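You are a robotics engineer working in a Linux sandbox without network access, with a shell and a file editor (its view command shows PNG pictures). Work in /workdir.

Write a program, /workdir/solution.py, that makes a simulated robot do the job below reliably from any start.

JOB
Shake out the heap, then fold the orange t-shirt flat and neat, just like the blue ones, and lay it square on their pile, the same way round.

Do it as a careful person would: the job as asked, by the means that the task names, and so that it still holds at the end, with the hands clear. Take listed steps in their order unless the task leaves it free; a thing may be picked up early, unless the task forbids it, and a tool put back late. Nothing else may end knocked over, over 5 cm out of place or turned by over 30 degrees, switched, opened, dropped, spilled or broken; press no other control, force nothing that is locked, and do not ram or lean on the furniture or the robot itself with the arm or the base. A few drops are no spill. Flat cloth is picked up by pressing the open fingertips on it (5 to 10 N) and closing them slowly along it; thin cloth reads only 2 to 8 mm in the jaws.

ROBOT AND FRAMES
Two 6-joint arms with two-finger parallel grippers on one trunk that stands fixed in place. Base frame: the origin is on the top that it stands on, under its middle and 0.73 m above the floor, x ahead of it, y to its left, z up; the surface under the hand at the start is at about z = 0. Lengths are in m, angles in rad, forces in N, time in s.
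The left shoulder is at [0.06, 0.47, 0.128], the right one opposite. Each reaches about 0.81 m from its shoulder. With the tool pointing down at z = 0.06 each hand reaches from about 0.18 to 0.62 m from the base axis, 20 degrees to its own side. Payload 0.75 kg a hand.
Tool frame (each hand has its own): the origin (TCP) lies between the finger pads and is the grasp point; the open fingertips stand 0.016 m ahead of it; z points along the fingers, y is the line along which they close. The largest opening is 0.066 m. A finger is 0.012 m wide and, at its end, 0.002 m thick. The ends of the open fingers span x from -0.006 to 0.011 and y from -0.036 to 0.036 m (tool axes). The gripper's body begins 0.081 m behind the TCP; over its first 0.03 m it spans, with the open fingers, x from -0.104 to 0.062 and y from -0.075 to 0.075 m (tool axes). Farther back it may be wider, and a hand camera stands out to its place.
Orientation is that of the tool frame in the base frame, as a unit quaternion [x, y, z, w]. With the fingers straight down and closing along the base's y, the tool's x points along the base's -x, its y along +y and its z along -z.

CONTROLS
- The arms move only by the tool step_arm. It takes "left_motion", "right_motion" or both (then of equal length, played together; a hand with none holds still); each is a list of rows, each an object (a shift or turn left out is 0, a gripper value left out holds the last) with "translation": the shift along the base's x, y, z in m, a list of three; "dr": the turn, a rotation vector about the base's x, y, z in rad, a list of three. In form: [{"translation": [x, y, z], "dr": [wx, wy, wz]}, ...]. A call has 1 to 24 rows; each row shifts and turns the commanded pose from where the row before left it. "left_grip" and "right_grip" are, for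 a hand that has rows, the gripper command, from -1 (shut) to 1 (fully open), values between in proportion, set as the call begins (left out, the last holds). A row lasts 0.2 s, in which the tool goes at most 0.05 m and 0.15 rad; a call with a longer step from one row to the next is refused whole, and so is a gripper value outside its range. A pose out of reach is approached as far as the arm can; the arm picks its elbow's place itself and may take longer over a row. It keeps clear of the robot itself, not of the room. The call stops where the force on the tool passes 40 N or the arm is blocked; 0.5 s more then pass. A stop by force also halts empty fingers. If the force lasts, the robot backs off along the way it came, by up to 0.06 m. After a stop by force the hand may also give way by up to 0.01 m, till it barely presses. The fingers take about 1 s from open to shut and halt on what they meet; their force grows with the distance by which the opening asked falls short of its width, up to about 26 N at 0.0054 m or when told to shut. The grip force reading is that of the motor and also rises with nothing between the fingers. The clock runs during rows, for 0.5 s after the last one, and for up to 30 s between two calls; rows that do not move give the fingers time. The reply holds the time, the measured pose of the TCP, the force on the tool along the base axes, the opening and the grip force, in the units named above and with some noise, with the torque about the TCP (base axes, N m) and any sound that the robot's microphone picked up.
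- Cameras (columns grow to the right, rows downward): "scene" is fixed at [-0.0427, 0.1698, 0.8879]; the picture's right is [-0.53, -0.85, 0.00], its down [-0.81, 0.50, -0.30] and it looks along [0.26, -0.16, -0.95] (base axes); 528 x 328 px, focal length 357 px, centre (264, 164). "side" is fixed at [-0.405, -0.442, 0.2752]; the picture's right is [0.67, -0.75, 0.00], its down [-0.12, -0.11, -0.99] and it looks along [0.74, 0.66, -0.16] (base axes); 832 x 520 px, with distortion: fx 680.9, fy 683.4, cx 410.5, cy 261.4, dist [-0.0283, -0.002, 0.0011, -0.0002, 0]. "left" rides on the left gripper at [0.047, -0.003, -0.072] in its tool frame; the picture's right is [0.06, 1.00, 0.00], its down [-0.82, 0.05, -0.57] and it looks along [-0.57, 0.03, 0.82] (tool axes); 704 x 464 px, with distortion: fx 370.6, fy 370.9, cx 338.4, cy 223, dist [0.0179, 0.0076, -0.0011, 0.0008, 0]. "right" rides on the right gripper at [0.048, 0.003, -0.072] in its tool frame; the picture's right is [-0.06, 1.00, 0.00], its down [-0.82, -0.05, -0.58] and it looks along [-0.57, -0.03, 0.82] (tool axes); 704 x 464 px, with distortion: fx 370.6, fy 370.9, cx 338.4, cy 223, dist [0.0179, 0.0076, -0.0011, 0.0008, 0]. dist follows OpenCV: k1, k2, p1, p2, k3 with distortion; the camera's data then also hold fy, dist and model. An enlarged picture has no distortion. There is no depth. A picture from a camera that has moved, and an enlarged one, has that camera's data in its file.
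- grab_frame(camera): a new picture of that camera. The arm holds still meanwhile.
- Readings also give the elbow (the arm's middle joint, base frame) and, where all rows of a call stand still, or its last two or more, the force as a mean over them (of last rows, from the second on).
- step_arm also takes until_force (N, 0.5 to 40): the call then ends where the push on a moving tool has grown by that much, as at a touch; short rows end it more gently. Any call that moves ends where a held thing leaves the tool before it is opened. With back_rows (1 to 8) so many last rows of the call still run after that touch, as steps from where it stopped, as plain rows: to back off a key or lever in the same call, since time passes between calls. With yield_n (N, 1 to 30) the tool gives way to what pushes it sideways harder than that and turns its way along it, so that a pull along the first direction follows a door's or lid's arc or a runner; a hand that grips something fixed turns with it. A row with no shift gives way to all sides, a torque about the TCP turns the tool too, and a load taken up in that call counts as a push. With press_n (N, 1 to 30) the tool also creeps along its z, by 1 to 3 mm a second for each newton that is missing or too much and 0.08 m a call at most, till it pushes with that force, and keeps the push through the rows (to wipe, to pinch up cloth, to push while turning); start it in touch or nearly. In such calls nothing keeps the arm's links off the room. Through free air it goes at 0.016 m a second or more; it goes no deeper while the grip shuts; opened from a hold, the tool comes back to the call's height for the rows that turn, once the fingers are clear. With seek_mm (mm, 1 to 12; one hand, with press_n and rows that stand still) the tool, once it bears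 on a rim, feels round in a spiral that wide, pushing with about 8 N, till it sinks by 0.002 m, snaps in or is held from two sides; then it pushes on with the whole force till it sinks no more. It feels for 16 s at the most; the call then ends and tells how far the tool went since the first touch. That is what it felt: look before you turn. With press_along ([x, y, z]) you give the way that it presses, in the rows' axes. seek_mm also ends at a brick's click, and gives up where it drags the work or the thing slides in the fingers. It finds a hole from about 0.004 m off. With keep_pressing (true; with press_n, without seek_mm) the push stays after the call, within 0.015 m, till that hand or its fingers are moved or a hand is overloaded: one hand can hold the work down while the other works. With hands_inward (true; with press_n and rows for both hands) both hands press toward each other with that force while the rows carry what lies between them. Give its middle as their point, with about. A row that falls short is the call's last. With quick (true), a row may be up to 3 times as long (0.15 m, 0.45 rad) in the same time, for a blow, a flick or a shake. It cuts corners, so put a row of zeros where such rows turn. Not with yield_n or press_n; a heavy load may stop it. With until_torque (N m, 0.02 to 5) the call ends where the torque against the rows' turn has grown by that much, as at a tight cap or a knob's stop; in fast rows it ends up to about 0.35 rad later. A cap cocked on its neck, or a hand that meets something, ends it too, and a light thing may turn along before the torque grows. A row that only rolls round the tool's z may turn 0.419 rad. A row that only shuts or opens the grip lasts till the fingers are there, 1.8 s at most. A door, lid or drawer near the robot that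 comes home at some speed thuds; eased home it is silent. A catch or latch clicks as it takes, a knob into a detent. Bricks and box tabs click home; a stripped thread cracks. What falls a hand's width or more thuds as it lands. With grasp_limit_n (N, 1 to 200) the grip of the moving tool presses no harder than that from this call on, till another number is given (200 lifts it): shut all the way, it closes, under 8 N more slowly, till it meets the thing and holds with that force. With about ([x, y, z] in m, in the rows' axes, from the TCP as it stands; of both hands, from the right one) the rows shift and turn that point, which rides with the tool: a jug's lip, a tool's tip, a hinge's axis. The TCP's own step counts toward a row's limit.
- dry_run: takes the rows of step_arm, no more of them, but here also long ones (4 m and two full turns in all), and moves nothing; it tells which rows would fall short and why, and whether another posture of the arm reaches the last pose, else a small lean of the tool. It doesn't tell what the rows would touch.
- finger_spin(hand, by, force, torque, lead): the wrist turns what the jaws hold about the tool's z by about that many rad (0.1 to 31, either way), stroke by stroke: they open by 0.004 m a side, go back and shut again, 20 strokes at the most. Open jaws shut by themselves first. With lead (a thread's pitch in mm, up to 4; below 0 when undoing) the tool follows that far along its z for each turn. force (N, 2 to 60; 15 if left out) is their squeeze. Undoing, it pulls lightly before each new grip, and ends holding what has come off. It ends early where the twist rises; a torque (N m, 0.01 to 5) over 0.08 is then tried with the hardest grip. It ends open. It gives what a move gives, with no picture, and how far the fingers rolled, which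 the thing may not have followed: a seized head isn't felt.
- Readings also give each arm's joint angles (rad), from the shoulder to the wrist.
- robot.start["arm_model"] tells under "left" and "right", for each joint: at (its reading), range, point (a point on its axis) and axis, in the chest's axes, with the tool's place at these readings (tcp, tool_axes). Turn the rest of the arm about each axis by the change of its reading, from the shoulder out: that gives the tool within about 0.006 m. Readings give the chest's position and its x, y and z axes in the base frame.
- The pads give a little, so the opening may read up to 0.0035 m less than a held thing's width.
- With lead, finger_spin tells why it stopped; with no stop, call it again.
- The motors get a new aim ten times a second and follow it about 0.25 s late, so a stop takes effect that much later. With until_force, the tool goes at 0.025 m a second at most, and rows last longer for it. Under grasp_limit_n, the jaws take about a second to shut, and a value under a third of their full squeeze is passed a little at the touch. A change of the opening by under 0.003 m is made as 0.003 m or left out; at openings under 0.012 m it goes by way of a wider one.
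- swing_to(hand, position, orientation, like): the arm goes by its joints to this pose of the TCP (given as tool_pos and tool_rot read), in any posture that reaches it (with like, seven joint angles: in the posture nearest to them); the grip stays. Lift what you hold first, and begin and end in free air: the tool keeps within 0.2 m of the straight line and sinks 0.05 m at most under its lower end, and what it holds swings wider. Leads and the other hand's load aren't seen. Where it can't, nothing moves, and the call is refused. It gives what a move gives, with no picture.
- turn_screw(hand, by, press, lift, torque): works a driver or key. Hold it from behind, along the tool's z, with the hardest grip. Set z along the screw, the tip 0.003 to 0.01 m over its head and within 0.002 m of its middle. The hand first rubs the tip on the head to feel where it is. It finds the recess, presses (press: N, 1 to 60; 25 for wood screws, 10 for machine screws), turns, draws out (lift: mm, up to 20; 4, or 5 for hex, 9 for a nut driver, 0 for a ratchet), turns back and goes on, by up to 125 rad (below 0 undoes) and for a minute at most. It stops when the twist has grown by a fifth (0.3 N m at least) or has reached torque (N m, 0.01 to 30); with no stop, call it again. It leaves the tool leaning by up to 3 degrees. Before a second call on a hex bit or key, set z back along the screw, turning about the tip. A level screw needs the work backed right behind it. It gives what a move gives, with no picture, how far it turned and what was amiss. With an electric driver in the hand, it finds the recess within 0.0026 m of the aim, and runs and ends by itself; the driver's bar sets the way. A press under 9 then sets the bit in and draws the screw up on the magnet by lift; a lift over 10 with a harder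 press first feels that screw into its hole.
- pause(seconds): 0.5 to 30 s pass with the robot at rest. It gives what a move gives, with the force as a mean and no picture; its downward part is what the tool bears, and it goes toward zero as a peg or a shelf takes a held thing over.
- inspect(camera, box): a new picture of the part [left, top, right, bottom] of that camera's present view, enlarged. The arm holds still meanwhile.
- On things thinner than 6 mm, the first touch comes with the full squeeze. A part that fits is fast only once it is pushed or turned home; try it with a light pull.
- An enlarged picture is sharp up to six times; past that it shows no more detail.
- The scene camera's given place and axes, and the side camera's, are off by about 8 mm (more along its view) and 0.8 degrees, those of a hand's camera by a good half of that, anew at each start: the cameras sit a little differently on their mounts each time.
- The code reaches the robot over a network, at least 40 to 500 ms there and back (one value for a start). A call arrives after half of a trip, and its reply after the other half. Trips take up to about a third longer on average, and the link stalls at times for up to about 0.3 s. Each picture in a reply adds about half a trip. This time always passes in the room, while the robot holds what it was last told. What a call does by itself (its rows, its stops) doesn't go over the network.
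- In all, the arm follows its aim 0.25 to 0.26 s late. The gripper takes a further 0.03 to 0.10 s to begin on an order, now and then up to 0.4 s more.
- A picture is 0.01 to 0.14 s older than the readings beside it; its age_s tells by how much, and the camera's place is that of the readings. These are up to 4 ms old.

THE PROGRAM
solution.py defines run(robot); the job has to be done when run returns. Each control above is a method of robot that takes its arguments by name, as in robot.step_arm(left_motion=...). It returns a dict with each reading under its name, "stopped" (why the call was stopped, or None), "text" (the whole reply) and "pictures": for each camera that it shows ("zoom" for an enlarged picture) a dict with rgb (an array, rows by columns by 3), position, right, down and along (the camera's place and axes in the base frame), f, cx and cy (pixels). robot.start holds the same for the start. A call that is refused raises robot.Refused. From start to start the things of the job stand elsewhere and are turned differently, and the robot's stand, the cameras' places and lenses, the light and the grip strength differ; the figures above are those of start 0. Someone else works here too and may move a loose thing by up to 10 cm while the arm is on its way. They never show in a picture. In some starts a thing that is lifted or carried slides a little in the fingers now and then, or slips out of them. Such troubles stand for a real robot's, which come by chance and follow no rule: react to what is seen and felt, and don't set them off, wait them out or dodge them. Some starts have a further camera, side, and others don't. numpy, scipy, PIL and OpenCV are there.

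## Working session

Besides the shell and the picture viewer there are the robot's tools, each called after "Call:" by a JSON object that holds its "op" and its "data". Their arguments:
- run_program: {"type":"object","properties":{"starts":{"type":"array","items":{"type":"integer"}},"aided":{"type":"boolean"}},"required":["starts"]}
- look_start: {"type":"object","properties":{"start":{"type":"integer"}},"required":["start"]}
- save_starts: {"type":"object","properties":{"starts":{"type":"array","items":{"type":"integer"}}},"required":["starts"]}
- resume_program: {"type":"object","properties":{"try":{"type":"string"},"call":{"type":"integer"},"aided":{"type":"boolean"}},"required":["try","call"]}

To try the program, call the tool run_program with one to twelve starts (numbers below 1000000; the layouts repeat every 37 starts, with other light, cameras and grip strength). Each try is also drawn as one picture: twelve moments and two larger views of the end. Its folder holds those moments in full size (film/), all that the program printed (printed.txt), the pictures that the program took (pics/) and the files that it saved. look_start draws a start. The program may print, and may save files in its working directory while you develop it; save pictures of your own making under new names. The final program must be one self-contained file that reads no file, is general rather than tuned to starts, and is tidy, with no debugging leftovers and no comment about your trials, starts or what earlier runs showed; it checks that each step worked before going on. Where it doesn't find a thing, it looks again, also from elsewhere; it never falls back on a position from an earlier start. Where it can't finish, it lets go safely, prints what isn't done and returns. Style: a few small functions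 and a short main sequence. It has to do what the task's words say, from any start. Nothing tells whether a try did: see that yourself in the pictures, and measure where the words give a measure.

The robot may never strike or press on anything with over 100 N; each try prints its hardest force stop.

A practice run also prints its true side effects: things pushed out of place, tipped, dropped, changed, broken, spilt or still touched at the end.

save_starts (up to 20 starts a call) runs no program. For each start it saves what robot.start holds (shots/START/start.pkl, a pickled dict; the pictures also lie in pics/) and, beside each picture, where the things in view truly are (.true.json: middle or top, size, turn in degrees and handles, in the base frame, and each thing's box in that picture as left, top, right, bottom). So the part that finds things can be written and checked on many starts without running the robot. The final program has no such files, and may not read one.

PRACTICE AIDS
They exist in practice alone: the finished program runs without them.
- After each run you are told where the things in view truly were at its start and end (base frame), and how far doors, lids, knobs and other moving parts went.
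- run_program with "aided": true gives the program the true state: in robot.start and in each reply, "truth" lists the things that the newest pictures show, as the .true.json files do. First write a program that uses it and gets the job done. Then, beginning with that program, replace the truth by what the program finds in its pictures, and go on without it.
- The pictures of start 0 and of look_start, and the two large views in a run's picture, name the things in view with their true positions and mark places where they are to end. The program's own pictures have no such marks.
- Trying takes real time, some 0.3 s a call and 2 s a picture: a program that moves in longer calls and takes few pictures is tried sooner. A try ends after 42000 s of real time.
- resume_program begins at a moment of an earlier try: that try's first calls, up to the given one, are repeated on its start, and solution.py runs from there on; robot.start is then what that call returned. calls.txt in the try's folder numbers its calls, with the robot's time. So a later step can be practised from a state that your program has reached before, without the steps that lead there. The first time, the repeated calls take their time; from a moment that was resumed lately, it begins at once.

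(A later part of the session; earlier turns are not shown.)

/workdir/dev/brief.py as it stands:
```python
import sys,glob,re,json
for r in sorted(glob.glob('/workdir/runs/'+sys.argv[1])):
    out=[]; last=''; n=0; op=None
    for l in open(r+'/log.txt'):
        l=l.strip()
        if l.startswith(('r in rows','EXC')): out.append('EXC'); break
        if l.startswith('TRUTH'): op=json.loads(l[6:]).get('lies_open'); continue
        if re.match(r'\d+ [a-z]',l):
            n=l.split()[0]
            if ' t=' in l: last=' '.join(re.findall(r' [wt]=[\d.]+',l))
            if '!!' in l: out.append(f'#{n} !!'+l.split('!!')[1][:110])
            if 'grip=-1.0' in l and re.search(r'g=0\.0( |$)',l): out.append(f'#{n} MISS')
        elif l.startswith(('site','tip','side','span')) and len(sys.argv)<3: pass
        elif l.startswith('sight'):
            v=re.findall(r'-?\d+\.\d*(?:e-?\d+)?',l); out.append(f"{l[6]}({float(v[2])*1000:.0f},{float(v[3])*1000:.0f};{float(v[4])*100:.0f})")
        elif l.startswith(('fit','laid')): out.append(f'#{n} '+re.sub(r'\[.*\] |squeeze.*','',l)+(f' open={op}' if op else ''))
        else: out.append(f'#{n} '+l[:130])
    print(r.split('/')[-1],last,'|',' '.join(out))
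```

```bash
cd /workdir && cat dev/job.py | sed -n 470,900p; cat dev/batch.py; cat dev/resume.py
```

```text
        return all(map(self.holds, spots))

    def take(self, spots, cloth, gap=0.036, least=0.0004):
        """Pinch the cloth at each hand's spot, again where the jaws hold less than least."""
        for _ in range(3):
            self.hover(spots, gap)
            for h, (xy, *_) in spots.items():
                self.sight(h, xy, cloth)
            self.pinch(spots)
            spots = {h: (further_in(cloth, xy, 0.004), *rest) for h, (xy, *rest) in spots.items() if not self.holds(h, least)}
            if not spots:
                return True
            self.go({h: [self.withdrawn(h, by) for by in (0.005, 0.012)] for h in spots}, gap)
        return False


# ---------------------------------------------------------------- spreading

def far_tip(table, cloth, hand, origin):
    """A spot just inside that end of the cloth which is farthest from origin."""
    points = GRID[cloth]
    points = points[table.can_pinch(hand, points)]
    require(len(points), "the shirt is out of reach")
    return further_in(cloth, points[norm(points - origin, axis=1).argmax()], 0.016)


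def trail(arms, hand, x, length):
    """Let the shirt hang from one hand and draw it out on the table toward that hand's side."""
    y = min(length - 0.33, 0.06)
    way = (-0.08, 0.3), (y, length + 0.03), (y - 0.05, length - 0.05), (-0.2, 0.15), (0.2 - length if length < 0.5 else -0.33, 0.13)
    arms.carry({hand: [arms.pose(hand, (x + 0.04 * (y < -0.3), -y * SIDE[hand]), z) for y, z in way]}, step=0.07)


def take_far_tip(arms, table, hand, origin):
    for _ in range(3):
        cloth, _ = table.look()
        spot = far_tip(table, cloth, hand, origin)
        note("tip", spot)
        require(norm(spot - arms.tip(OTHER[hand])[:2]) > 0.25, "the shirt hangs bunched up")
        if arms.take({hand: (spot, None)}, cloth, 0.04):
            return
        arms.let_go([hand])
    raise Setback("the end of the shirt could not be picked up")


def lean_back(xy):
    """A tilt that keeps the wrist out in front while the fingertips come close to the robot."""
    return np.clip((xy[0] - 0.1) / HAND_LENGTH, -0.45, 0), 0


def shake_and_lay(arms, ends, far_end, angle):
    """Shake the shirt and draw it onto the table against the heading angle, from far_end to the hands' ends."""
    away = heading(angle)
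    drops = {h: (far_end - ends[h]) @ away for h in HANDS}

    def hanging(h, ahead, above):
        return at(ends[h] + (drops[h] + ahead) * away, drops[h] + above)

    def lead(way, step):
        arms.carry({h: [arms.pose(h, p[:2], p[2], angle - SIDE[h] * np.pi / 2, lean_back(p)) for p in way(h)] for h in HANDS}, step=step)
    run_up = max(a for a in np.arange(-0.2, 0.11, 0.01) if a == -0.2 or all(norm(hanging(h, a, 0.04) - SHOULDER[h]) < 0.75 for h in HANDS))
    lead(lambda h: [hanging(h, run_up - 0.16, 0.06)], 0.07)
    lead(lambda h: [hanging(h, run_up - 0.09 - 0.08 * (i % 2), 0.09 - 0.05 * (i % 2)) for i in range(5)], 0.13)
    lead(lambda h: [hanging(h, run_up, 0.04), hanging(h, run_up, 0.02), at(ends[h] + 0.05 * away, 0.06), at(ends[h], 0.03)], 0.049)


def put_down(arms):
    middle = (arms.tip("left") + arms.tip("right")) / 2
    arms.go({h: [moved(arms.aim[h], at(0.05 * (middle - arms.tip(h)), -0.018))] for h in HANDS})
    arms.let_go()


def shake_out(arms, table, cloth):
    """Go hand over hand to two far ends of the shirt, shake it between them and lay it down."""
    site = table.shaking_site
    x = np.clip(site.middle[0] - 0.02, 0.17, 0.21)
    spot = GRID.reshape(-1, 2)[np.argmax(depth_in(cloth) * table.can_pinch("right", GRID))]
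    heights = (0.05, 0) if cloth.sum() * CELL ** 2 < 0.04 else (0, 0)
    for z in heights:
        arms.hover({"right": (spot, None)}, 0.04, z)
        if arms.pinch({"right": (spot, None)}, z):
            break
    require(arms.holds("right"), "the heap could not be picked up")
    trail(arms, "right", x, 0.38)
    arms.let_go(["right"])
    take_far_tip(arms, table, "right", (x, -0.4))
    trail(arms, "right", x, 0.53)
    take_far_tip(arms, table, "left", (x, -0.4))
    apart = arms.tip("right") - arms.tip("left")
    span = min(0.52, norm(apart[:2]) + 0.45 * apart[2])
    note("span", round(span, 3))
    shake_and_lay(arms, {h: site.point(-0.11, SIDE[h] * span / 2) for h in HANDS}, site.point(0.24, 0), site.angle)
    put_down(arms)


def open_side(table, cloth, fit, sides=(1, -1)):
    """Spots for both hands, first the hem corner and then the sleeve tip of the side that lies most open, or None."""
    depth, choices = depth_in(cloth), []
    for holds in (HOLDS * (s, 1) for s in sides):
        d, normal = past_fold(fit, holds)
        doubled = np.sum(abs(d[:, 0]) * (sample(PATTERN, holds - 2 * d * normal + MAP_MIDDLE) > -0.01))
        buried = sum(abs(sample(depth, placed(fit, RIM[norm(RIM - q, axis=1) < 0.06]))).mean() for q in holds)
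        for hands in (HANDS, HANDS[::-1]):
            spots, misses = zip(*(table.hold_near(cloth, h, p) for h, p in zip(hands, placed(fit, holds))))
            flaw = doubled + buried + sum(misses) + 0.3 * max(0, max(map(reach, hands, spots)) - 0.55)
            note("side", hands[0], np.round([doubled, buried, flaw], 3), np.round(spots, 3).tolist())
            if flaw < 0.2 and norm(spots[0] - spots[1]) > 0.26:
                choices.append((flaw, {h: (p, direction(q - p)) for h, p, q in zip(hands, spots, spots[::-1])}))
    return min(choices, key=lambda c: c[0])[1] if choices else None


def take_side(arms, table, site=None, fold=1.0):
    """Pinch the hem corner and sleeve of one side (given a site, the far one). Returns the hem's hand and the fit."""
    for _ in range(3):
        cloth, _ = table.look()
        if cloth.sum() * CELL ** 2 < 0.07:
            break
        fit, cost = fit_shirt(cloth, ~table.free, site, fold)
        note("fit", fit.round(3).tolist(), round(cost, 2), "area", round(cloth.sum() * CELL ** 2, 3))
        cloth = cloth | (fit_depth(fit, GRID) > 0) & (table.seen < 0.006)
        spots = open_side(table, cloth, fit, [SIDE[site.hem_hand]] if site else (1, -1))
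        if cost > 1.7 or not spots:
            break
        if arms.take(spots, cloth):
            return next(iter(spots)), fit
        arms.let_go()
    return None, None


def lay_sideways(arms, table, site):
    """Lay the shirt, held by one side, at the site. Returns where it lies, and whether flat on its front."""
    holds = np.array([site.point(0.02 - a, b) for a, b in HOLDS])
    squeeze = min(1, (norm(arms.tip("left") - arms.tip("right")) + 0.005) / norm(holds[0] - holds[1]))
    ends = {h: holds.mean(0) + squeeze * (p - holds.mean(0)) for (h, _), p in zip(site.holds(), holds)}
    for slant in (0.13, 0.25):
        shake_and_lay(arms, ends, site.point(0.265, -0.128), site.angle - slant * SIDE[site.hem_hand])
        cloth, view = table.look()
        hidden = ~table.free | (view.max(2) < 0.6 * np.median(view[table.free & ~cloth]))
        fit, cost = fit_shirt(cloth, grown(hidden, 0.006) | (site.local(GRID)[..., 0] < -0.1), site)
        short = -sample(depth_in(cloth | grown(hidden, 0.006)), placed(fit, RIM[(RIM[:, 0] > -0.08) & (RIM[:, 0] < 0.2)])).min()
        note("laid", fit.round(3).tolist(), round(cost, 2), "short", round(short, 3), "print", shows_print(view, cloth), "squeeze", squeeze)
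        if shows_print(view, cloth) or cost > 1.3:
            return site_of(fit) if cost < 1.7 else None, False
        if short < 0.022:
            return site_of(fit), True
    return site_of(fit), False


def spread_face_down(arms, table):
    """Get the shirt flat on its front, its near side still in the hands."""
    site = None
    for _ in range(7):
        hem_hand, _ = take_side(arms, table, site)
        if not hem_hand:
            site = shake_out(arms, table, table.look()[0])
            continue
        site, ready = lay_sideways(arms, table, table.sites[hem_hand])
        if ready:
            return site
        put_down(arms)
    raise Setback("the shirt would not lie flat")


# ---------------------------------------------------------------- folding

def fold_side(arms, site, sign, line):
    """Turn the held side of the shirt (the far one if sign is 1) over, at the distance line from its middle."""
    paths = {}
    for (h, (held, _)), taken_up in zip(site.holds(), (0.014, 0.025)):
        a, b = site.local(arms.tip(h)[:2])
        start, end = abs(a), 2 * line - held + taken_up
        note("flap", h, np.round([a, b, line, end], 3))
        paths[h] = []
        for t in np.linspace(0, np.pi, 6)[1:]:
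            xy = site.point(sign * np.interp(np.cos(t), (-1, 1), (end, start)), b)
            tilt = sign * max(0.19 * t, sign * lean_back(xy)[0]) * heading(site.angle)
            paths[h].append(arms.pose(h, xy, 0.016 + 0.6 * (held - line) * np.sin(t), site.yaw(h), tilt))
    arms.carry(paths, step=0.045)
    arms.let_go(brush=-sign * 0.035 * heading(site.angle))


def fold_sides(arms, table, site):
    fold_side(arms, site, -1, HALF_WIDTH)
    hem_hand, fit = take_side(arms, table, site, HALF_WIDTH)
    require(hem_hand, "the far side of the shirt could not be picked up")
    site = site_of(fit)
    fold_side(arms, site, 1, HALF_WIDTH + 0.6 * (HALF_WIDTH - fit[4]))
    return site


def slide(arms, hand, site, goal, b=0.0):
    """Press the open fingers on the shirt's middle line, b from the site's middle, and slide it to the goal."""
    turn = goal.angle - site.angle
    spot = site.point(0, b), -SIDE[hand] - turn / 2
    arms.hover({hand: spot}, FULL_GAP)
    arms.touch({hand: spot}, 0.004)
    arms.press({hand: [arms.pose(hand, goal.point(0, b), arms.aim[hand][2], spot[1] + turn)]}, step=0.02)
    arms.let_go([hand], FULL_GAP)


def squared(cloth, site):
    """The site of the smallest rectangle round the cloth, and that rectangle's size."""
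    middle, _, degrees = cv2.minAreaRect(GRID[cloth].astype(np.float32))
    site = Site(np.array(middle), np.unwrap([site.angle, np.radians(degrees)], period=np.pi / 2)[1], site.hem_hand)
    return site, np.ptp(site.local(GRID[cloth]), axis=0) + CELL


def corner(cloth, site, side, end, inside):
    """The spot, in the site's axes, that lies so far inside one side and one end of the cloth."""
    a, b = (site.local(GRID[cloth]) * (side, end)).T
    line = np.percentile(a[abs(np.percentile(b, 97) - 0.03 - b) < 0.015], 98) + 0.004 - inside[0]
    return np.array([line, np.percentile(b[abs(line - a) < 0.008], 99) + 0.002 - inside[1]]) * (side, end)


def edge_grip(hand, across, inward, pitch):
    """The tilt of a hand on an edge that runs along across from the right hand: inward along it, and by pitch to its left."""
    return turned(np.array([-SIDE[hand] * inward, pitch]), across)


def fold_in_half(arms, table, site):
    """Slide the hem to where both hands reach it, draw the shirt back by it, and lay it on the shoulders."""
    far, near = site.hem_hand, OTHER[site.hem_hand]
    goal = Site((0.21, -0.135 * SIDE[far]) - arms.offset[near], 0.0, far)
    slide(arms, near, site, goal, -0.13)
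    cloth, _ = table.look()
    site, size = squared(cloth, goal)
    across, sides, inward = site.angle + np.pi * (far == "right"), {near: -1, far: 1}, {near: 0.1, far: 0.45}
    holds = {h: corner(cloth, site, side, 1, (0.024, 0.018)) for h, side in sides.items()}
    spots = {h: (site.point(*q), site.angle, edge_grip(h, across, inward[h], -0.12)) for h, q in holds.items()}
    require(arms.take(spots, cloth, 0.045, 0.0015), "the hem could not be picked up")
    note("hem", site, size.round(3), holds)
    starts = np.array([site.local(arms.tip(h)[:2]) for h in sides])

    def lead(way):
        paths = {h: [arms.pose(h, site.point(*q[i]), z, site.angle, edge_grip(h, across, inward[h], pitch)) for q, z, pitch in way]
                 for i, h in enumerate(sides)}
        arms.carry(paths, step=0.045)
        arms.settle({h: path[-1] for h, path in paths.items()})
    lead([(starts + (0, 0.03), 0.04, 0), (starts + (0, 0.18), 0.06, -0.2)])
    starts += (0, 0.18)
    shoulder = corner(table.look()[0], site, 1, -1, (0.028, 0.04))
    way = shoulder - holds[far] - (0, 0.18)
    note("way", way.round(3))
    way = np.clip(way, (-0.05, -0.44), (0.05, -0.39))
    ends = starts[1] + way + turned(starts - starts[1], direction(way) + np.pi / 2)
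    lead([(starts + part * (ends - starts), z, pitch) for part, z, pitch in ((0.2, 0.15, 0), (0.5, 0.17, 0.2), (0.78, 0.135, 0.5), (0.95, 0.07, 0.6), (1, 0.022, 0.6))])
    arms.let_go(brush=site.point(0, -0.035) - site.middle)
    return site


def side_grip(hand, tip, across, turn):
    """The pose of a hand that has one side of the folded shirt between its fingers, the shirt turned over by turn."""
    arm = tip - SHOULDER[hand]
    arm *= min(1, FARTHEST / norm(arm))
    inward, to_fold = at(-SIDE[hand] * heading(across), 0), at(np.cos(turn) * heading(across + np.pi / 2), -np.sin(turn))
    c, s = heading(SKEW[hand])
    tilt = np.array(within_reach(arm, None, (c * inward + s * to_fold)[:2])[1:])
    yaw = direction(tilted(-tilt).apply(SIDE[hand] * (c * to_fold - s * inward)))
    return np.array([*SHOULDER[hand] + arm, np.unwrap([across + SIDE[hand] * (np.pi / 2 - turn), yaw])[1], *tilt])


def take_shoulders(arms, table, site):
    """Slip a finger under each side of the folded shirt, below the shoulders. Returns the length from there to the fold."""
    cloth, _ = table.look()
    site, size = squared(cloth, site)
    note("packet", site, size.round(3))
    across, b, spots = site.angle % np.pi, size[1] / 2 - 0.168, {}
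    row = GRID[cloth & (abs(site.local(GRID)[..., 1] - b) < 0.01)]
    for h in HANDS:
        edge = row[np.argmax(SIDE[h] * row @ heading(across))]
        xy = site.point(site.local(edge)[0], b) + SIDE[h] * 0.012 * heading(across)
        _, _, _, yaw, *tilt = side_grip(h, at(xy, 0.02), across, 0)
        spots[h] = xy, yaw, tilt
    arms.hover(spots, 0.045, 0.019)
    arms.touch(spots, 0.019)
    ends = {h: spots[h][0] - SIDE[h] * 0.052 * heading(across) + arms.offset[h] for h in HANDS}
    for _ in range(4):
        with suppress(Setback):
            arms.press({h: [arms.shifted(h, ends[h] - arms.aim[h][:2])] for h in HANDS}, step=0.0035, force=3)
            break
    arms.go({h: 5 * [arms.aim[h]] for h in HANDS}, 0)
    require(all(arms.holds(h, 0.0035) for h in HANDS), "the folded shirt could not be picked up")
    return size[1] / 2 - b


def turn_collar_away(arms, table, site, pile):
    """Slide the folded shirt round to where each hand gets at one side, the left one clear of the pile."""
    middles = np.linspace((0.24, -0.04), (0.175, -0.18), 15)
    middle = middles[np.argmin(np.maximum(pile.local(middles + (0.15, 0.24))[:, 0], -0.16))]
    hand = OTHER[site.hem_hand]
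    goal = Site(middle - arms.offset[hand], 1.75 - np.pi * (site.hem_hand == "right"), site.hem_hand)
    slide(arms, hand, squared(table.look()[0], site)[0], goal)
    return goal


def lay_on_pile(arms, pile, drop):
    """Lift the shirt by its shoulders, which turns its front up, and draw it onto the pile, the fold first."""
    apart = (arms.tip("left") - arms.tip("right"))[:2]
    held, across = np.mean([arms.aim[h][:2] for h in HANDS], 0), direction(apart)
    note("span", round(norm(apart), 3), drop)
    look(arms)

    def lead(way, **options):
        paths = {h: [side_grip(h, at((x, y) + SIDE[h] * norm(apart) / 2 * heading(angle), z), angle, turn)
                     for x, y, z, angle, turn in way] for h in HANDS}
        arms.carry(paths, **options)
        arms.settle({h: path[-1] for h, path in paths.items()})
        note("off", [(arms.measured(h) - paths[h][-1]).round(3)[:3] for h in HANDS])

    def rising(b, z, turn):
        return [*held + b * heading(across + np.pi / 2), z, across, turn]

    def landing(back, up, turn):
        return [*pile.point(0, 0.118 - back * drop), PILE_TOP + up * drop, pile.angle, turn]
    lead([rising(0.02, 0.1, 0.7), *np.linspace(rising(0.05, 0.1 + drop, 1.6), landing(0, 1.3, 1.8), 5)])
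    look(arms)
    lead([landing(0.03, 1, 1.9), landing(0.43, 0.77, 2.3), landing(0.82, 0.42, 2.8), landing(1, 0.13, np.pi)], step=0.035)
    look(arms)
    release(arms, pile)


def release(arms, pile):
    rise = {"left": 0.015, "right": 0.035}  # the right arm sinks as it draws back
    arms.go({h: [arms.shifted(h, at(SIDE[h] * out * heading(pile.angle), up * rise[h])) for out, up in ((0, 0.1), (0, 0.3), (0.03, 0.8), (0.06, 1))]
             for h in HANDS}, 0.022, 0.02)
    arms.let_go()


def survey(arms, xy):
    """The left hand's view of the surroundings of xy from above, and the blue patch in it."""
    yaw = direction(xy - SHOULDER["left"][:2])
    arms.go({"left": [arms.pose("left", xy - 0.175 * heading(yaw), 0.32, yaw)]}, FULL_GAP, 0.09)
    view = top_view(arms.robot.grab_frame(camera="left")["pictures"]["left"], PILE_TOP)
    return largest(blue(view)), view


def rough_pile(arms):
    for angle in (-0.55, 0.1, -1.1):
        top, _ = survey(arms, SHOULDER["left"][:2] + 0.5 * heading(angle))
        if top.sum() * CELL ** 2 > 0.01:
            top, view = survey(arms, GRID[top].mean(0))
            if 0.03 < top.sum() * CELL ** 2 < 0.07:
                break
    else:
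        raise Setback("the blue pile was not found")
    shade = np.log(channels(view)[2] + 1)
    top = largest(top & (shade > np.median(shade[top]) - 0.35))
    middle, _, degrees = cv2.minAreaRect(GRID[top].astype(np.float32))
    lines = ndimage.gaussian_gradient_magnitude(shade, 1.5)
    ways = [Site(np.array(middle), np.radians((degrees + turn + 135) % 360 - 135), "right") for turn in (0, 90, 180, 270)]
    scores = [lines[norm(GRID - way.point(0, -0.055), axis=2) < 0.03].mean() for way in ways]
    note("collar", np.round(np.sort(scores) * 100, 1))
    return ways[np.argmax(scores)]


def find_pile(arms):
    """The pile as the hands reach it, its fold taking the place of the hem: found from above, then measured from close by."""
    kept, arms.offset["left"] = arms.offset["left"], np.zeros(2)
    pile = rough_pile(arms)
    top = filled(np.array([pile.point(*q) for q in np.vstack([FOLDED, FOLDED[::-1] * (-1, 1)])]))
    corners = []
    for q, turn, z in (FOLDED[3], -0.8, 0.1), (FOLDED[3], -0.8, 0.055), (FOLDED[1], 0.3, 0.055):
        xy, yaw = pile.point(*q), pile.angle + turn
        arms.go({"left": [arms.pose("left", xy - (0.02 + 0.5 * z) * heading(yaw), PILE_TOP + up, yaw) for up in (0.13, z)]}, step=0.07)
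        arms.sight("left", xy, top, blue, PILE_TOP - 0.005)
        corners.append(xy + arms.offset["left"])
    arms.go({"left": [arms.shifted("left", (0, 0, 0.06)), arms.parked("left")]}, step=0.09)
    arms.offset["left"] = kept
    pile = pile._replace(angle=pile.angle + direction((pile.local(corners[1]) - pile.local(corners[2]))[::-1]) - direction((FOLDED[3] - FOLDED[1])[::-1]))
    pile = pile._replace(middle=pile.middle + corners[1] - pile.point(*FOLDED[3]))
    note("pile", pile.middle.round(3), round(np.degrees(pile.angle), 1))
    return pile


FARTHEST = 0.81
SKEW = {"left": 0.65, "right": -0.25}


def look(arms): pass


def main(robot):
    arms = Arms(robot)
    arms.go({h: [arms.pose(h, (0.3, 0.52 * SIDE[h]), 0.24)] for h in HANDS})
    table = Table(robot, arms.offset)
    for _ in range(2):
        try:
            site = fold_sides(arms, table, spread_face_down(arms, table))
            site = fold_in_half(arms, table, site)
            pile = find_pile(arms)
            lay_on_pile(arms, pile, take_shoulders(arms, table, turn_collar_away(arms, table, site, pile)))
            look(arms)
            return
        except Setback as e:
            note("SETBACK", e)
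            arms.let_go()
import sys, traceback; sys.path.insert(0,'/workdir/dev')
import job
from spy import Spy
def run(robot):
    robot=Spy(robot,limit=270); job.note=robot.note
    job.look=lambda a:[robot.grab_frame(camera=c) for c in("side",) if c in robot.start["pictures"]]
    lay=job.lay_on_pile
    def lay2(arms,table,site,pile):
        lay(arms,table,site,pile); job.survey(arms,pile.middle); robot.note('DONE')
    job.lay_on_pile=lay2
    try: job.main(robot)
    except Exception: robot.note('EXC',traceback.format_exc()[-400:])
import glob, traceback, viz, job
from spy import Spy
def resumed(fn, run):
    def go(robot):
        robot=Spy(robot); job.note=robot.note
        try:
            view=job.Table.view; job.Table.view=lambda s: job.top_view(viz.load(f'/workdir/runs/{run}/pics/002_scene.png'))
            arms=job.Arms(robot); table=job.Table(robot,arms.offset); job.Table.view=view
            fn(robot,arms,table)
        except Exception: robot.note('EXC',traceback.format_exc()[-500:]); print('EXC')
    return go
```

```bash
cd /workdir && python3 dev/brief.py '031*' | sed -E 's/ [lr]\([-0-9,;]+\)//g' | cut -c1-1500; cat dev/spy.py; cat dev/seq.py; cat dev/z.py; cat dev/fits.py
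```

```text
031_start12  w=3877  t=270.7 | #39 SETBACK the shirt hangs bunched up #64 fit 1.32 area 0.117 open=0.64 #73 laid 1.47 short 0.074 print True  open=0.73 #76 fit 2.6 area 0.141 open=0.76 #99 fit 0.74 area 0.107 open=0.6 #108 laid 0.52 short 0.042 print False  open=0.79 #112 laid 0.71 short 0.028 print False  open=0.78 #115 fit 2.26 area 0.147 open=0.79 EXC
031_start13  w=3784  t=276.2 | #26 fit 2.12 area 0.073 open=0.38 #49 fit 0.6 area 0.135 open=0.69 #58 laid 0.7 short 0.045 print False  open=0.84 #62 laid 0.35 short 0.03 print False  open=0.86 #65 fit 1.23 area 0.168 open=0.86 #74 laid 1.14 short 0.087 print True  open=0.8 #77 fit 1.94 area 0.156 open=0.8 #100 fit 0.51 area 0.138 open=0.71 #109 laid 0.37 short 0.029 print True  open=0.85 #112 fit 1.08 area 0.167 open=0.85 #121 laid 0.51 short 0.003 print False  open=0.93 #121 flap right [-0.148  0.215  0.102  0.058] #121 flap left [-0.217 -0.125  0.102 -0.017] #124 fit 0.45 area 0.153 open=0.79 #129 flap right [0.161 0.222 0.09  0.034] #129 flap left [ 0.248 -0.115  0.09  -0.041] EXC
031_start15  w=1651  t=134.5 | #26 fit 1.29 area 0.081 open=0.46 #29 SETBACK the cloth is not where it was seen #31 fit 1.3 area 0.081 open=0.46 #54 fit 0.43 area 0.125 open=0.72 #59 MISS #62 SETBACK the cloth is not where it was seen
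031_start16  w=3911  t=270.6 | #26 fit 0.56 area 0.108 open=0.61 #35 laid 1.28 short 0.041 print False  open=0.77 #39 laid 1.16 short 0.03 print False  open=0.78 #42 fit 2.3 area 0.143 open=0.79 #65 fit 0.57 area 0.135 open=0.75 #74 laid 0.46 short 0.049 print True  open=0.82 #77 fit 1.89 area 0.149 open=0.83 #100 fit 0.62 area 0.12 open=0.67 #109 laid 0.61 short 0.027 print True  open=0.85 #112 fit 1.42 area 0.157 open=0.87 #121 laid 0.47 short 0.019 print False  open=0.88 #121 flap right [-0.121  0.211  0.102  0.058] #121 flap left [-0.207 -0.114  0.102 -0.017] EXC
031_start19  w=2443  t=175.1 | #26 fit 1.34 area 0.087 open=0.5 #50 fit 0.24 area 0.119 open=0.68 #59 laid 0.7 short 0.007 print False  open=0.88 #59 flap left [-0.118  0.218  0.102  0.058] #59 flap right [-0.219 -0.122  0.102 -0.017] #62 fit 0.75 area 0.124 open=0.7 #67 flap left [0.152 0.221 0.115 0.084] #67 flap right [ 0.207 -0.111  0.115  0.009] #75 MISS #78 SETBACK the cloth is not where it was seen #79 !! right hand out of reach, approached as far as the arm can: row 1 (row 1: the arm can't take that pose from th EXC
031_start22  w=3454  t=271.8 | #26 fit 0.97 area 0.119 open=0.66 #35 laid 1.56 short 0.068 print True  open=0.78 #38 fit 2.82 area 0.143 open=0.78 #61 fit 1.18 area 0.127 open=0.7 #70 laid 1.52 short 0.036 print True  open=0.72 #73 fit 3.45 area 0.131 open=0.72 #96 fit 0.51 area 0.115 open=0.64 #105 laid 0.99 short 0.06 print True  open=0.82 #108 fit 2.01 area 0.151 open=0.83 EXC
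031_start23  w=2558  t=185.9 | #26 fit 0.56 area 0.12 open=0.65 #35 laid 0.28 short 0.009 print True  open=0.87 #38 fit 1.29 area 0.162 open=0.87 #47 laid 0.33 short 0.006 print False  open=0.92 #47 flap left [-0.151  0.201  0.102  0.058] #47 flap right [-0.229 -0.144  0.102 -0.017] #50 fit 0.2 area 0.14 open=0.75 #55 flap left [0.158 0.219 0.102 0.057] #55 flap right [ 0.246 -0.125  0.102 -0.018] #61 SETBACK the cloth is not where it was seen #63 fit 1.06 area 0.098 open=0.53 #72 laid 0.28 short 0.007 print False  open=0.7 #72 flap left [-0.072  0.219  0.102  0.058] #72 flap right [-0.098 -0.134  0.102 -0.017] #75 fit 0.21 area 0.117 open=0.63 #80 flap left [0.157 0.218 0.131 0.116] #80 flap right [ 0.241 -0.121  0.131  0.041] #88 hem [[-0.034, 0.236], [0.122, 0.236]] [[-0.057, -0.187], [0.1, -0.182]] 0.086 #90 !! left hand out of reach, approached as far as the arm can: row 13 (row 13: the arm would meet the robot's body #90 SETBACK an arm fell short of its aim #91 !! the left forearm leant on something, up to 34 N | hardest press of base, trunk or arm so far: 34 N | stopped  EXC
031_start3  w=3765  t=272.6 | #26 fit 0.69 area 0.118 open=0.67 #35 laid 0.47 short 0.025 print False  open=0.78 #39 laid 1.23 short 0.058 print False  open=0.77 #42 fit 2.68 area 0.139 open=0.78 #66 fit 1.27 area 0.097 open=0.54 #89 fit 1.76 area 0.081 open=0.46 #102 SETBACK the shirt hangs bunched up #127 fit 1.94 area 0.07 open=0.4 EXC
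031_start4  w=2769  t=186.4 | #26 fit 0.22 area 0.111 open=0.63 #35 laid 0.29 short 0.005 print True  open=0.93 #38 fit 0.6 area 0.165 open=0.95 #47 laid 0.33 short 0.003 print False  open=0.93 #47 flap left [-0.13   0.225  0.102  0.058] #47 flap right [-0.219 -0.121  0.102 -0.017] #50 fit 0.14 area 0.13 open=0.76 #55 flap left [0.158 0.219 0.105 0.064] #55 flap right [ 0.243 -0.12   0.105 -0.011] #63 hem [[-0.074, 0.224], [0.073, 0.21]] [[-0.071, -0.194], [0.075, -0.21]] 0.036 #70 collar [0.3 0.4 0.5 1.9] #77 pile [0.506 0.184] 49.5 #96 DONE
031_start5  w=983  t=74.2 | #26 fit 1.04 area 0.091 open=0.51 #29 SETBACK the cloth is not where it was seen #31 fit 1.03 area 0.091 open=0.51 #34 SETBACK the cloth is not where it was seen
031_start6  w=3357  t=258.1 | #26 fit 0.59 area 0.112 open=0.63 #35 laid 0.84 short 0.04 print False  open=0.81 #39 laid 0.83 short 0.023 print False  open=0.84 #42 fit 2.05 area 0.153 open=0.84 #65 fit 0.51 area 0.114 open=0.64 #74 laid 0.26 short 0.007 print False  open=0.87 #74 flap left [-0.1    0.233  0.102  0.058] #74 flap right [-0.212 -0.104  0.102 -0.017] #77 fit 0.26 area 0.133 open=0.73 #81 !! stopped in row 13 (left hand): the force on the tool passed its limit at 52 N (the readings are from after th #83 flap left [0.154 0.217 0.106 0.065] #83 flap right [ 0.258 -0.116  0.106 -0.01 ] #91 hem [[-0.064, 0.221], [0.095, 0.226]] [[-0.071, -0.187], [0.089, -0.19]] 0.059 #98 collar [0.5 0.6 0.7 2. ] #105 pile [0.565 0.223] 45.3 #119 DONE
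031_start9  w=3783  t=259.4 | #49 fit 0.77 area 0.111 open=0.61 #65 !! left hand out of reach, approached as far as the arm can: row 4 (row 4: the arm would meet the robot's body;  #72 fit 0.9 area 0.109 open=0.6 #77 MISS #86 laid 0.55 short 0.011 print False  open=0.78 #86 flap left [-0.113  0.136  0.102  0.058] #86 flap right [-0.139 -0.153  0.102 -0.017] #89 fit 0.74 area 0.135 open=0.71 #94 MISS #99 flap left [0.158 0.216 0.116 0.086] #99 flap right [ 0.24  -0.12   0.116  0.011] #107 hem [[-0.06, 0.213], [0.097, 0.227]] [[-0.05, -0.173], [0.107, -0.182]] 0.073 #114 collar [0.  0.1 0.1 1.5] #121 pile [0.418 0.111] 54.7 #135 DONE
"""Development wrapper: logs each call to log.txt instead of printing."""
import time, json, numpy as np
class Spy:
    def __init__(s, robot, limit=1e9):
        s.limit=limit
        s.r=robot; s.start=robot.start; s.Refused=robot.Refused; s.f=open('log.txt','w',buffering=1); s.n=0; s.t0=time.time(); s.truth=None; s.last=robot.start
        s.see(robot.start)
    def see(s,r):
        for t in r.get('truth') or []:
            if 'orange' in t['name']:
                s.truth=t; s.note('   TRUTH',json.dumps({k:t[k] for k in t if k not in('name','box')}))
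    def note(s,*a): print(*a,file=s.f)
    def __getattr__(s,name):
        fn=getattr(s.r,name)
        def w(**k):
            if s.last['time_s']-s.start['time_s']>s.limit and name=='step_arm': raise TimeoutError
            r=fn(**k); s.n+=1
            d={a:(len(b) if a.endswith('motion') else (round(b,2) if isinstance(b,float) else b)) for a,b in k.items() if a!='press_along'}
            m=f"{s.n} {name} {' '.join(f'{a}={b}' for a,b in d.items())} w={time.time()-s.t0:.0f}".replace('_motion','')
            if 'left_tool_pos' in r:
                s.last=r; m+=f" t={r['time_s']}"
                for h in ('left','right'):
                    if h+'_motion' in k: m+=f" {h[0].upper()}{r[h+'_tool_pos']} F{r[h+'_ft_force']} q={r[h+'_joint angles'][6]:.1f} n={r[h+'_gripper_force']:.0f} g={r[h+'_finger_gap']}"
                x=[l for l in r['text'].split('\n') if not l.startswith(('left_','right_','chest','time_s','stops so')) and 'joints allow' not in l]
                if x: m+=' !! '+' | '.join(x)[:260]
            s.note(m); s.see(r); return r
        return w
"""seq.py RUN cams [width cols first last]: pictures in order; scene as map, side cropped"""
import sys; sys.path.insert(0,'/workdir/dev')
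from viz import *
a=sys.argv+[None]*5; W=int(a[3] or 400); cols=int(a[4] or 4)
ims=[];L=[]
for r in sorted(sum([glob.glob('/workdir/runs/'+g) for g in a[1].split(',')],[])):
  for f in sorted(f for c in a[2].split(',') for f in glob.glob(f'{r}/pics/*_{c}.png'))[int(a[5] or 0):(int(a[6]) if a[6] else None)]:
    if 'scene' in f: im=top(load(f),z=0.03,x=(0.72,0.0),y=(0.5,-0.46))
    elif 'side' in f: im=cv2.imread(f)[80:380,260:660]
    else: im=cv2.imread(f)
    ims.append(im);L.append(r.split('start')[1]+':'+os.path.basename(f)[:3])
sheet(ims,cols,'/workdir/pics/m0.png',size=(W,W*3//4),labels=L)
"""z.py RUN n n n...: enlarged pictures; scene as a map of the work area, hand pictures whole or (n+c) cropped"""
import sys; sys.path.insert(0,'/workdir/dev')
from viz import *
ims=[];L=[]
for n in sys.argv[2:]:
    r=sys.argv[1]
    if ':' in n: r,n=n.split(':')
    f=glob.glob(f'/workdir/runs/{r}/pics/{int(n.rstrip("c")):03d}_*.png')[0]
    im=top(load(f),z=0.01,x=(0.42,0.06),y=(0.25,-0.29),res=0.001) if 'scene' in f else cv2.imread(f)
    if n.endswith('c'): im=im[20:320,120:570]
    ims.append(cv2.resize(im,(600,400),interpolation=cv2.INTER_CUBIC));L.append(n)
if os.path.exists('/workdir/pics/m0.png'): os.remove('/workdir/pics/m0.png')
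sheet(ims,2 if len(ims) in(2,4) else min(3,len(ims)),'/workdir/pics/m0.png',labels=L)
"""fits.py RUNGLOB [width [cols [skip]]]: each look with its logged fit drawn in"""
import sys,re; sys.path.insert(0,'/workdir/dev')
import viz,glob,json
from job import *
W=int(sys.argv[2]) if len(sys.argv)>2 else 260; cols=int(sys.argv[3]) if len(sys.argv)>3 else 6; skip=int(sys.argv[4]) if len(sys.argv)>4 else 1
ims=[];L=[]
for r in sorted(sum([glob.glob('/workdir/runs/'+g) for g in sys.argv[1].split(',')],[])):
    pics=[p for p in sorted(glob.glob(r+'/pics/*_scene.png'))]; lines=open(r+'/log.txt').readlines()
    k=len(pics)-sum('camera=scene' in l and 'grab' in l for l in lines)-1; c=0
    for l in lines:
        if 'grab_frame camera=scene' in l: k+=1; n=l.split()[0]
        if l.startswith(('fit','laid')):
            c+=1
            if c<=skip: continue
            fit=np.array(json.loads(re.search(r'\[.*?\]',l)[0])); o=top_view(viz.load(pics[k]))[:,:,::-1].copy()
            for q in cells(placed(fit,along(OUTLINE,0.012))): cv2.circle(o,(int(q[1]),int(q[0])),1,(0,255,0),-1)
            ims.append(o[160:480,110:490]); L.append(f"{r.split('start')[1]}#{n} {l.split()[0]} {l.split(']')[1].split()[0]}")
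viz.sheet(ims,cols,'/workdir/pics/m0.png',size=(W,W*320//380),labels=L)
```

```bash
cd /workdir && python3 dev/fits.py '031_start3,031_start12,031_start13,031_start16,031_start22,031_start6' 300 6 0; cat dev/viz.py
```

```text
import numpy as np, cv2, pickle, json, glob, os
np.set_printoptions(precision=4,suppress=True,linewidth=160)
def project(p,P):
    d=np.asarray(P,float)-p['position']; z=np.maximum(d@p['along'],1e-3); x=d@p['right']/z; y=d@p['down']/z
    if 'dist' in p:
        k1,k2,p1,p2,k3=p['dist']; r=np.minimum(x*x+y*y,4); k=1+r*(k1+r*(k2+r*k3))
        x,y=x*k+2*p1*x*y+p2*(r+2*x*x),y*k+p1*(r+2*y*y)+2*p2*x*y
    return np.stack([p['cx']+p['f']*x,p['cy']+p.get('fy',p['f'])*y],-1)
def top(p,z=0,x=(0.75,-0.15),y=(0.55,-0.5),res=0.0015):
    X,Y=np.meshgrid(np.arange(x[0],x[1],-res),np.arange(y[0],y[1],-res),indexing='ij')
    uv=project(p,np.stack([X,Y,0*X+z],-1)).astype('f4')-0.5
    return cv2.remap(np.ascontiguousarray(p['rgb'][:,:,::-1]),uv[...,0],uv[...,1],cv2.INTER_LINEAR)
def load(path):
    p={k:(np.array(v) if isinstance(v,list) else v) for k,v in json.load(open(path[:-4]+'.json')).items()}
    p['rgb']=cv2.imread(path)[:,:,::-1].copy(); return p
def sheet(ims,cols,out='pics/m0.png',size=None,labels=None):
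    size=size or ims[0].shape[1::-1]
    ims=[cv2.resize(i if i.ndim==3 else cv2.cvtColor(i,cv2.COLOR_GRAY2BGR),size,interpolation=cv2.INTER_AREA) for i in ims]
    for i,l in zip(ims,labels or []): cv2.putText(i,str(l),(4,16),0,0.5,(0,0,0),3); cv2.putText(i,str(l),(4,16),0,0.5,(0,255,255),1)
    ims+= [0*ims[0]]*(-len(ims)%cols)
    cv2.imwrite(out,np.vstack([np.hstack(ims[i:i+cols]) for i in range(0,len(ims),cols)]))
```

View /workdir/pics/m0.png

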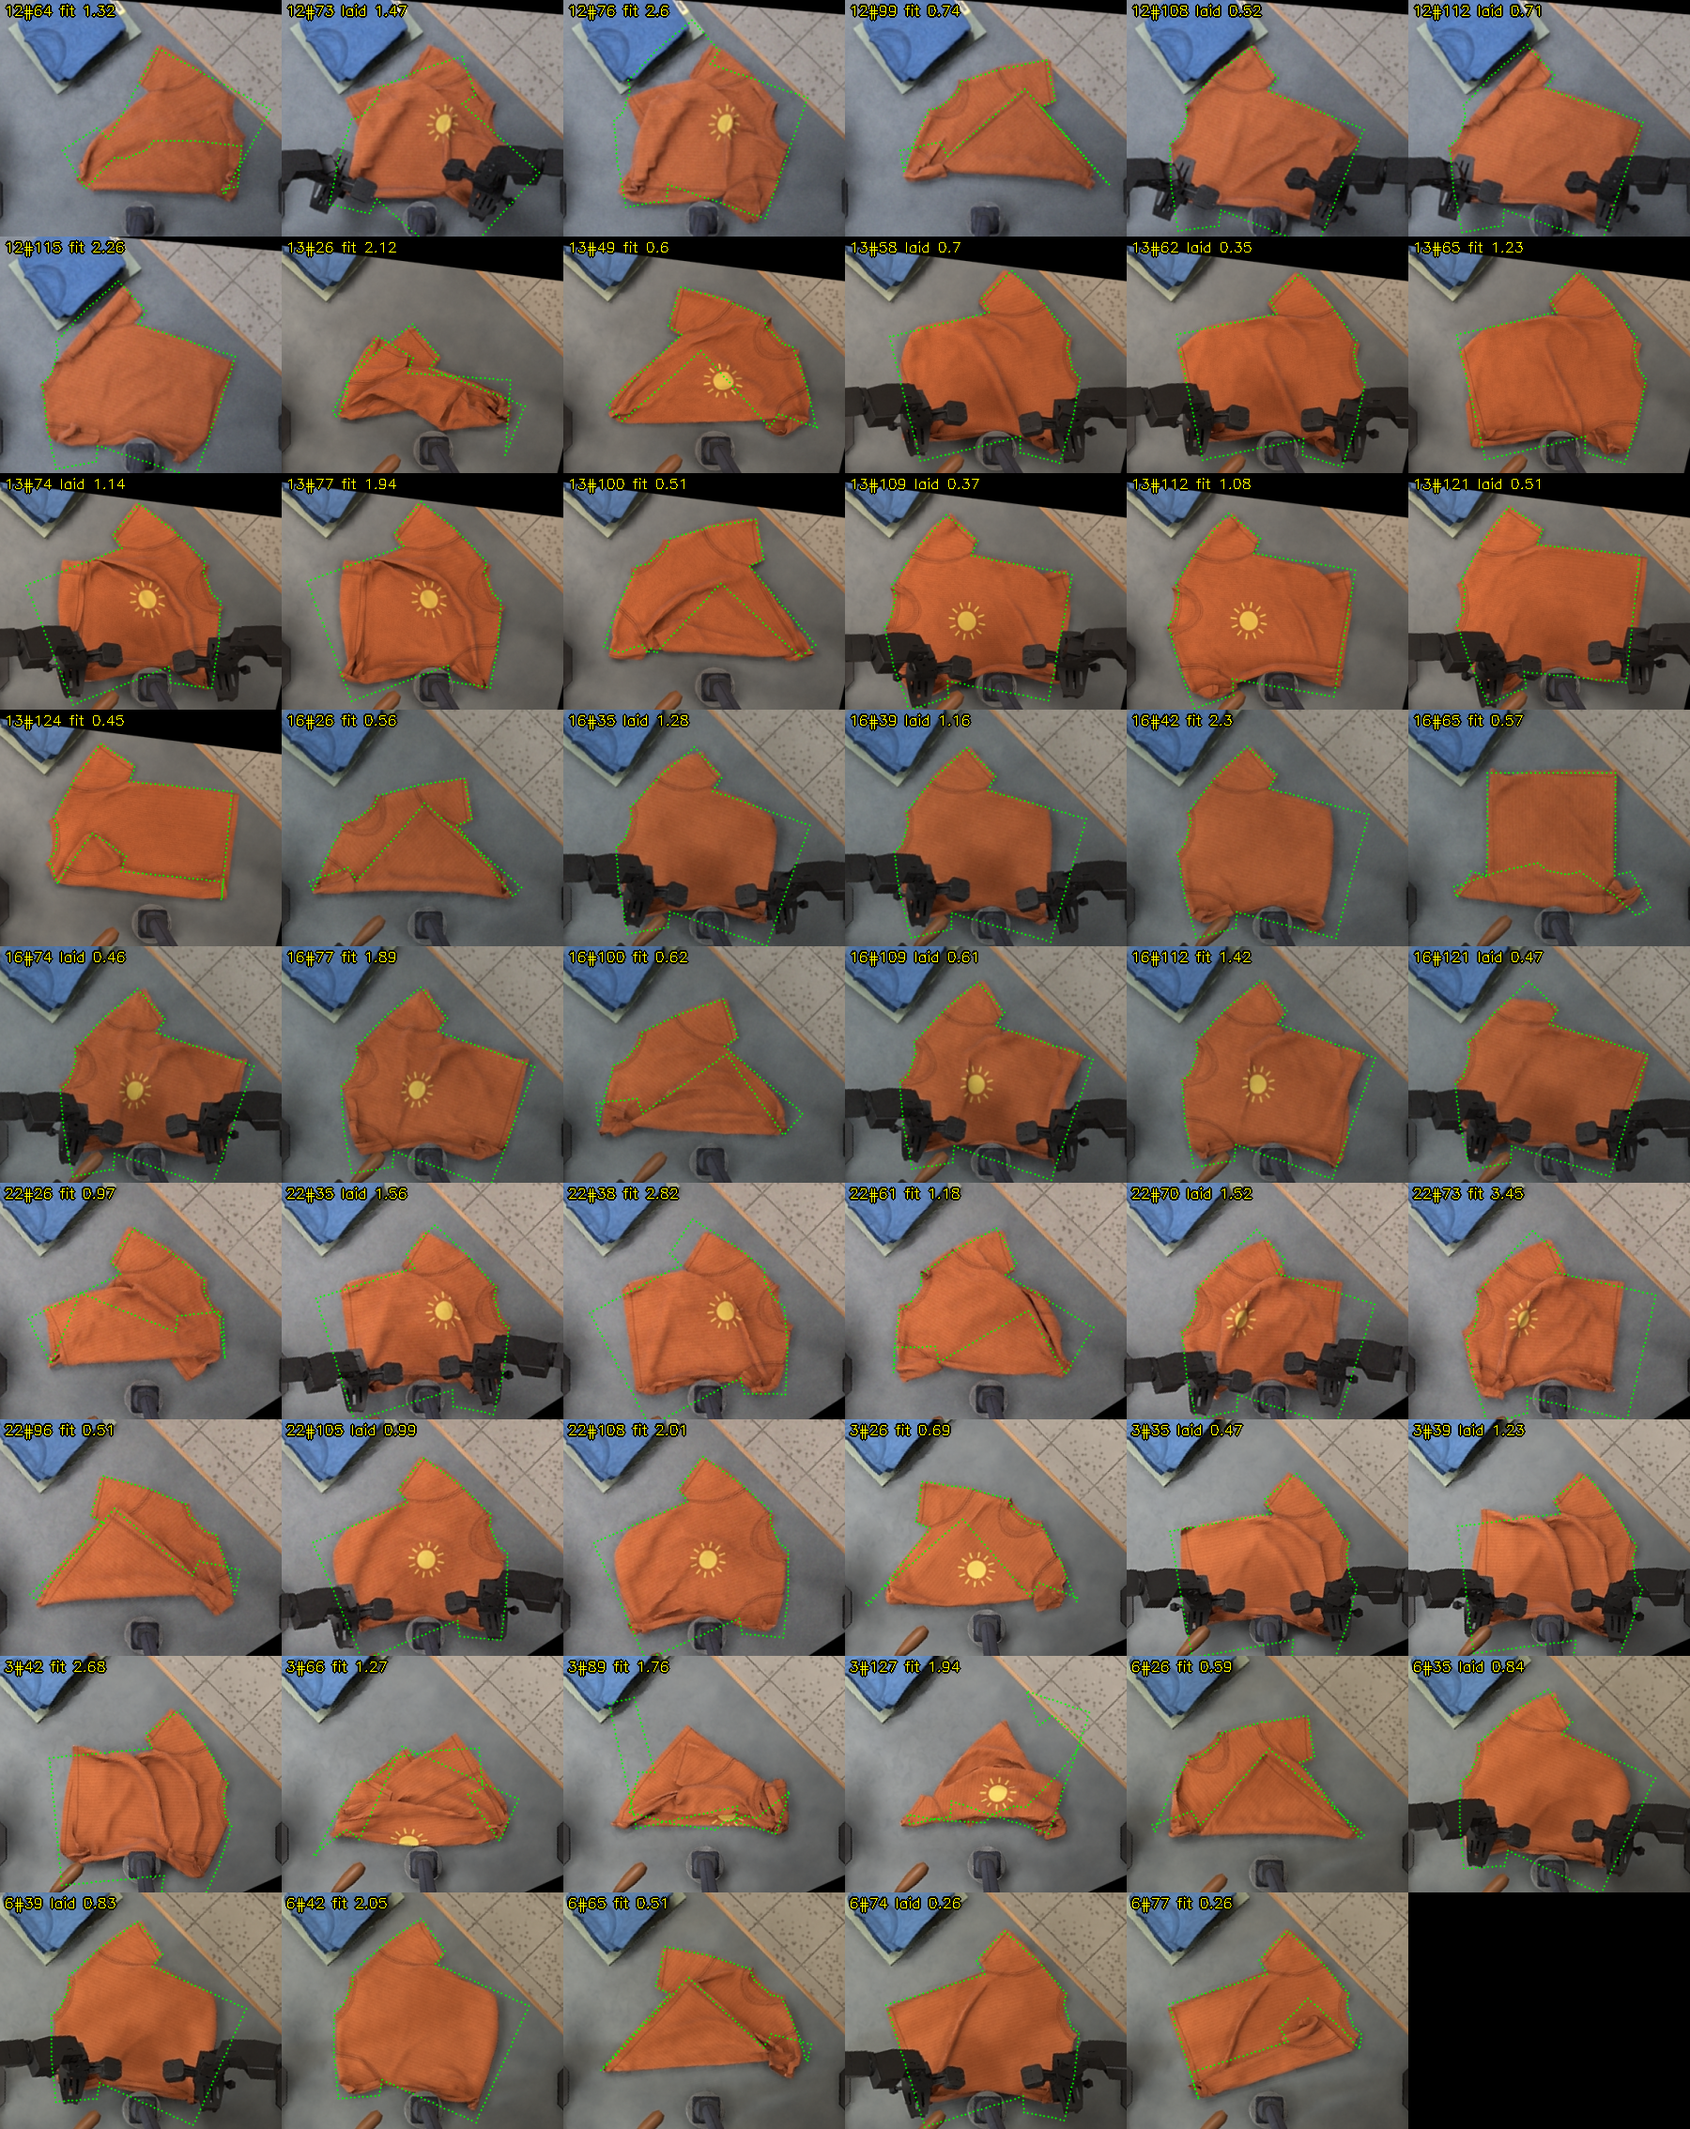

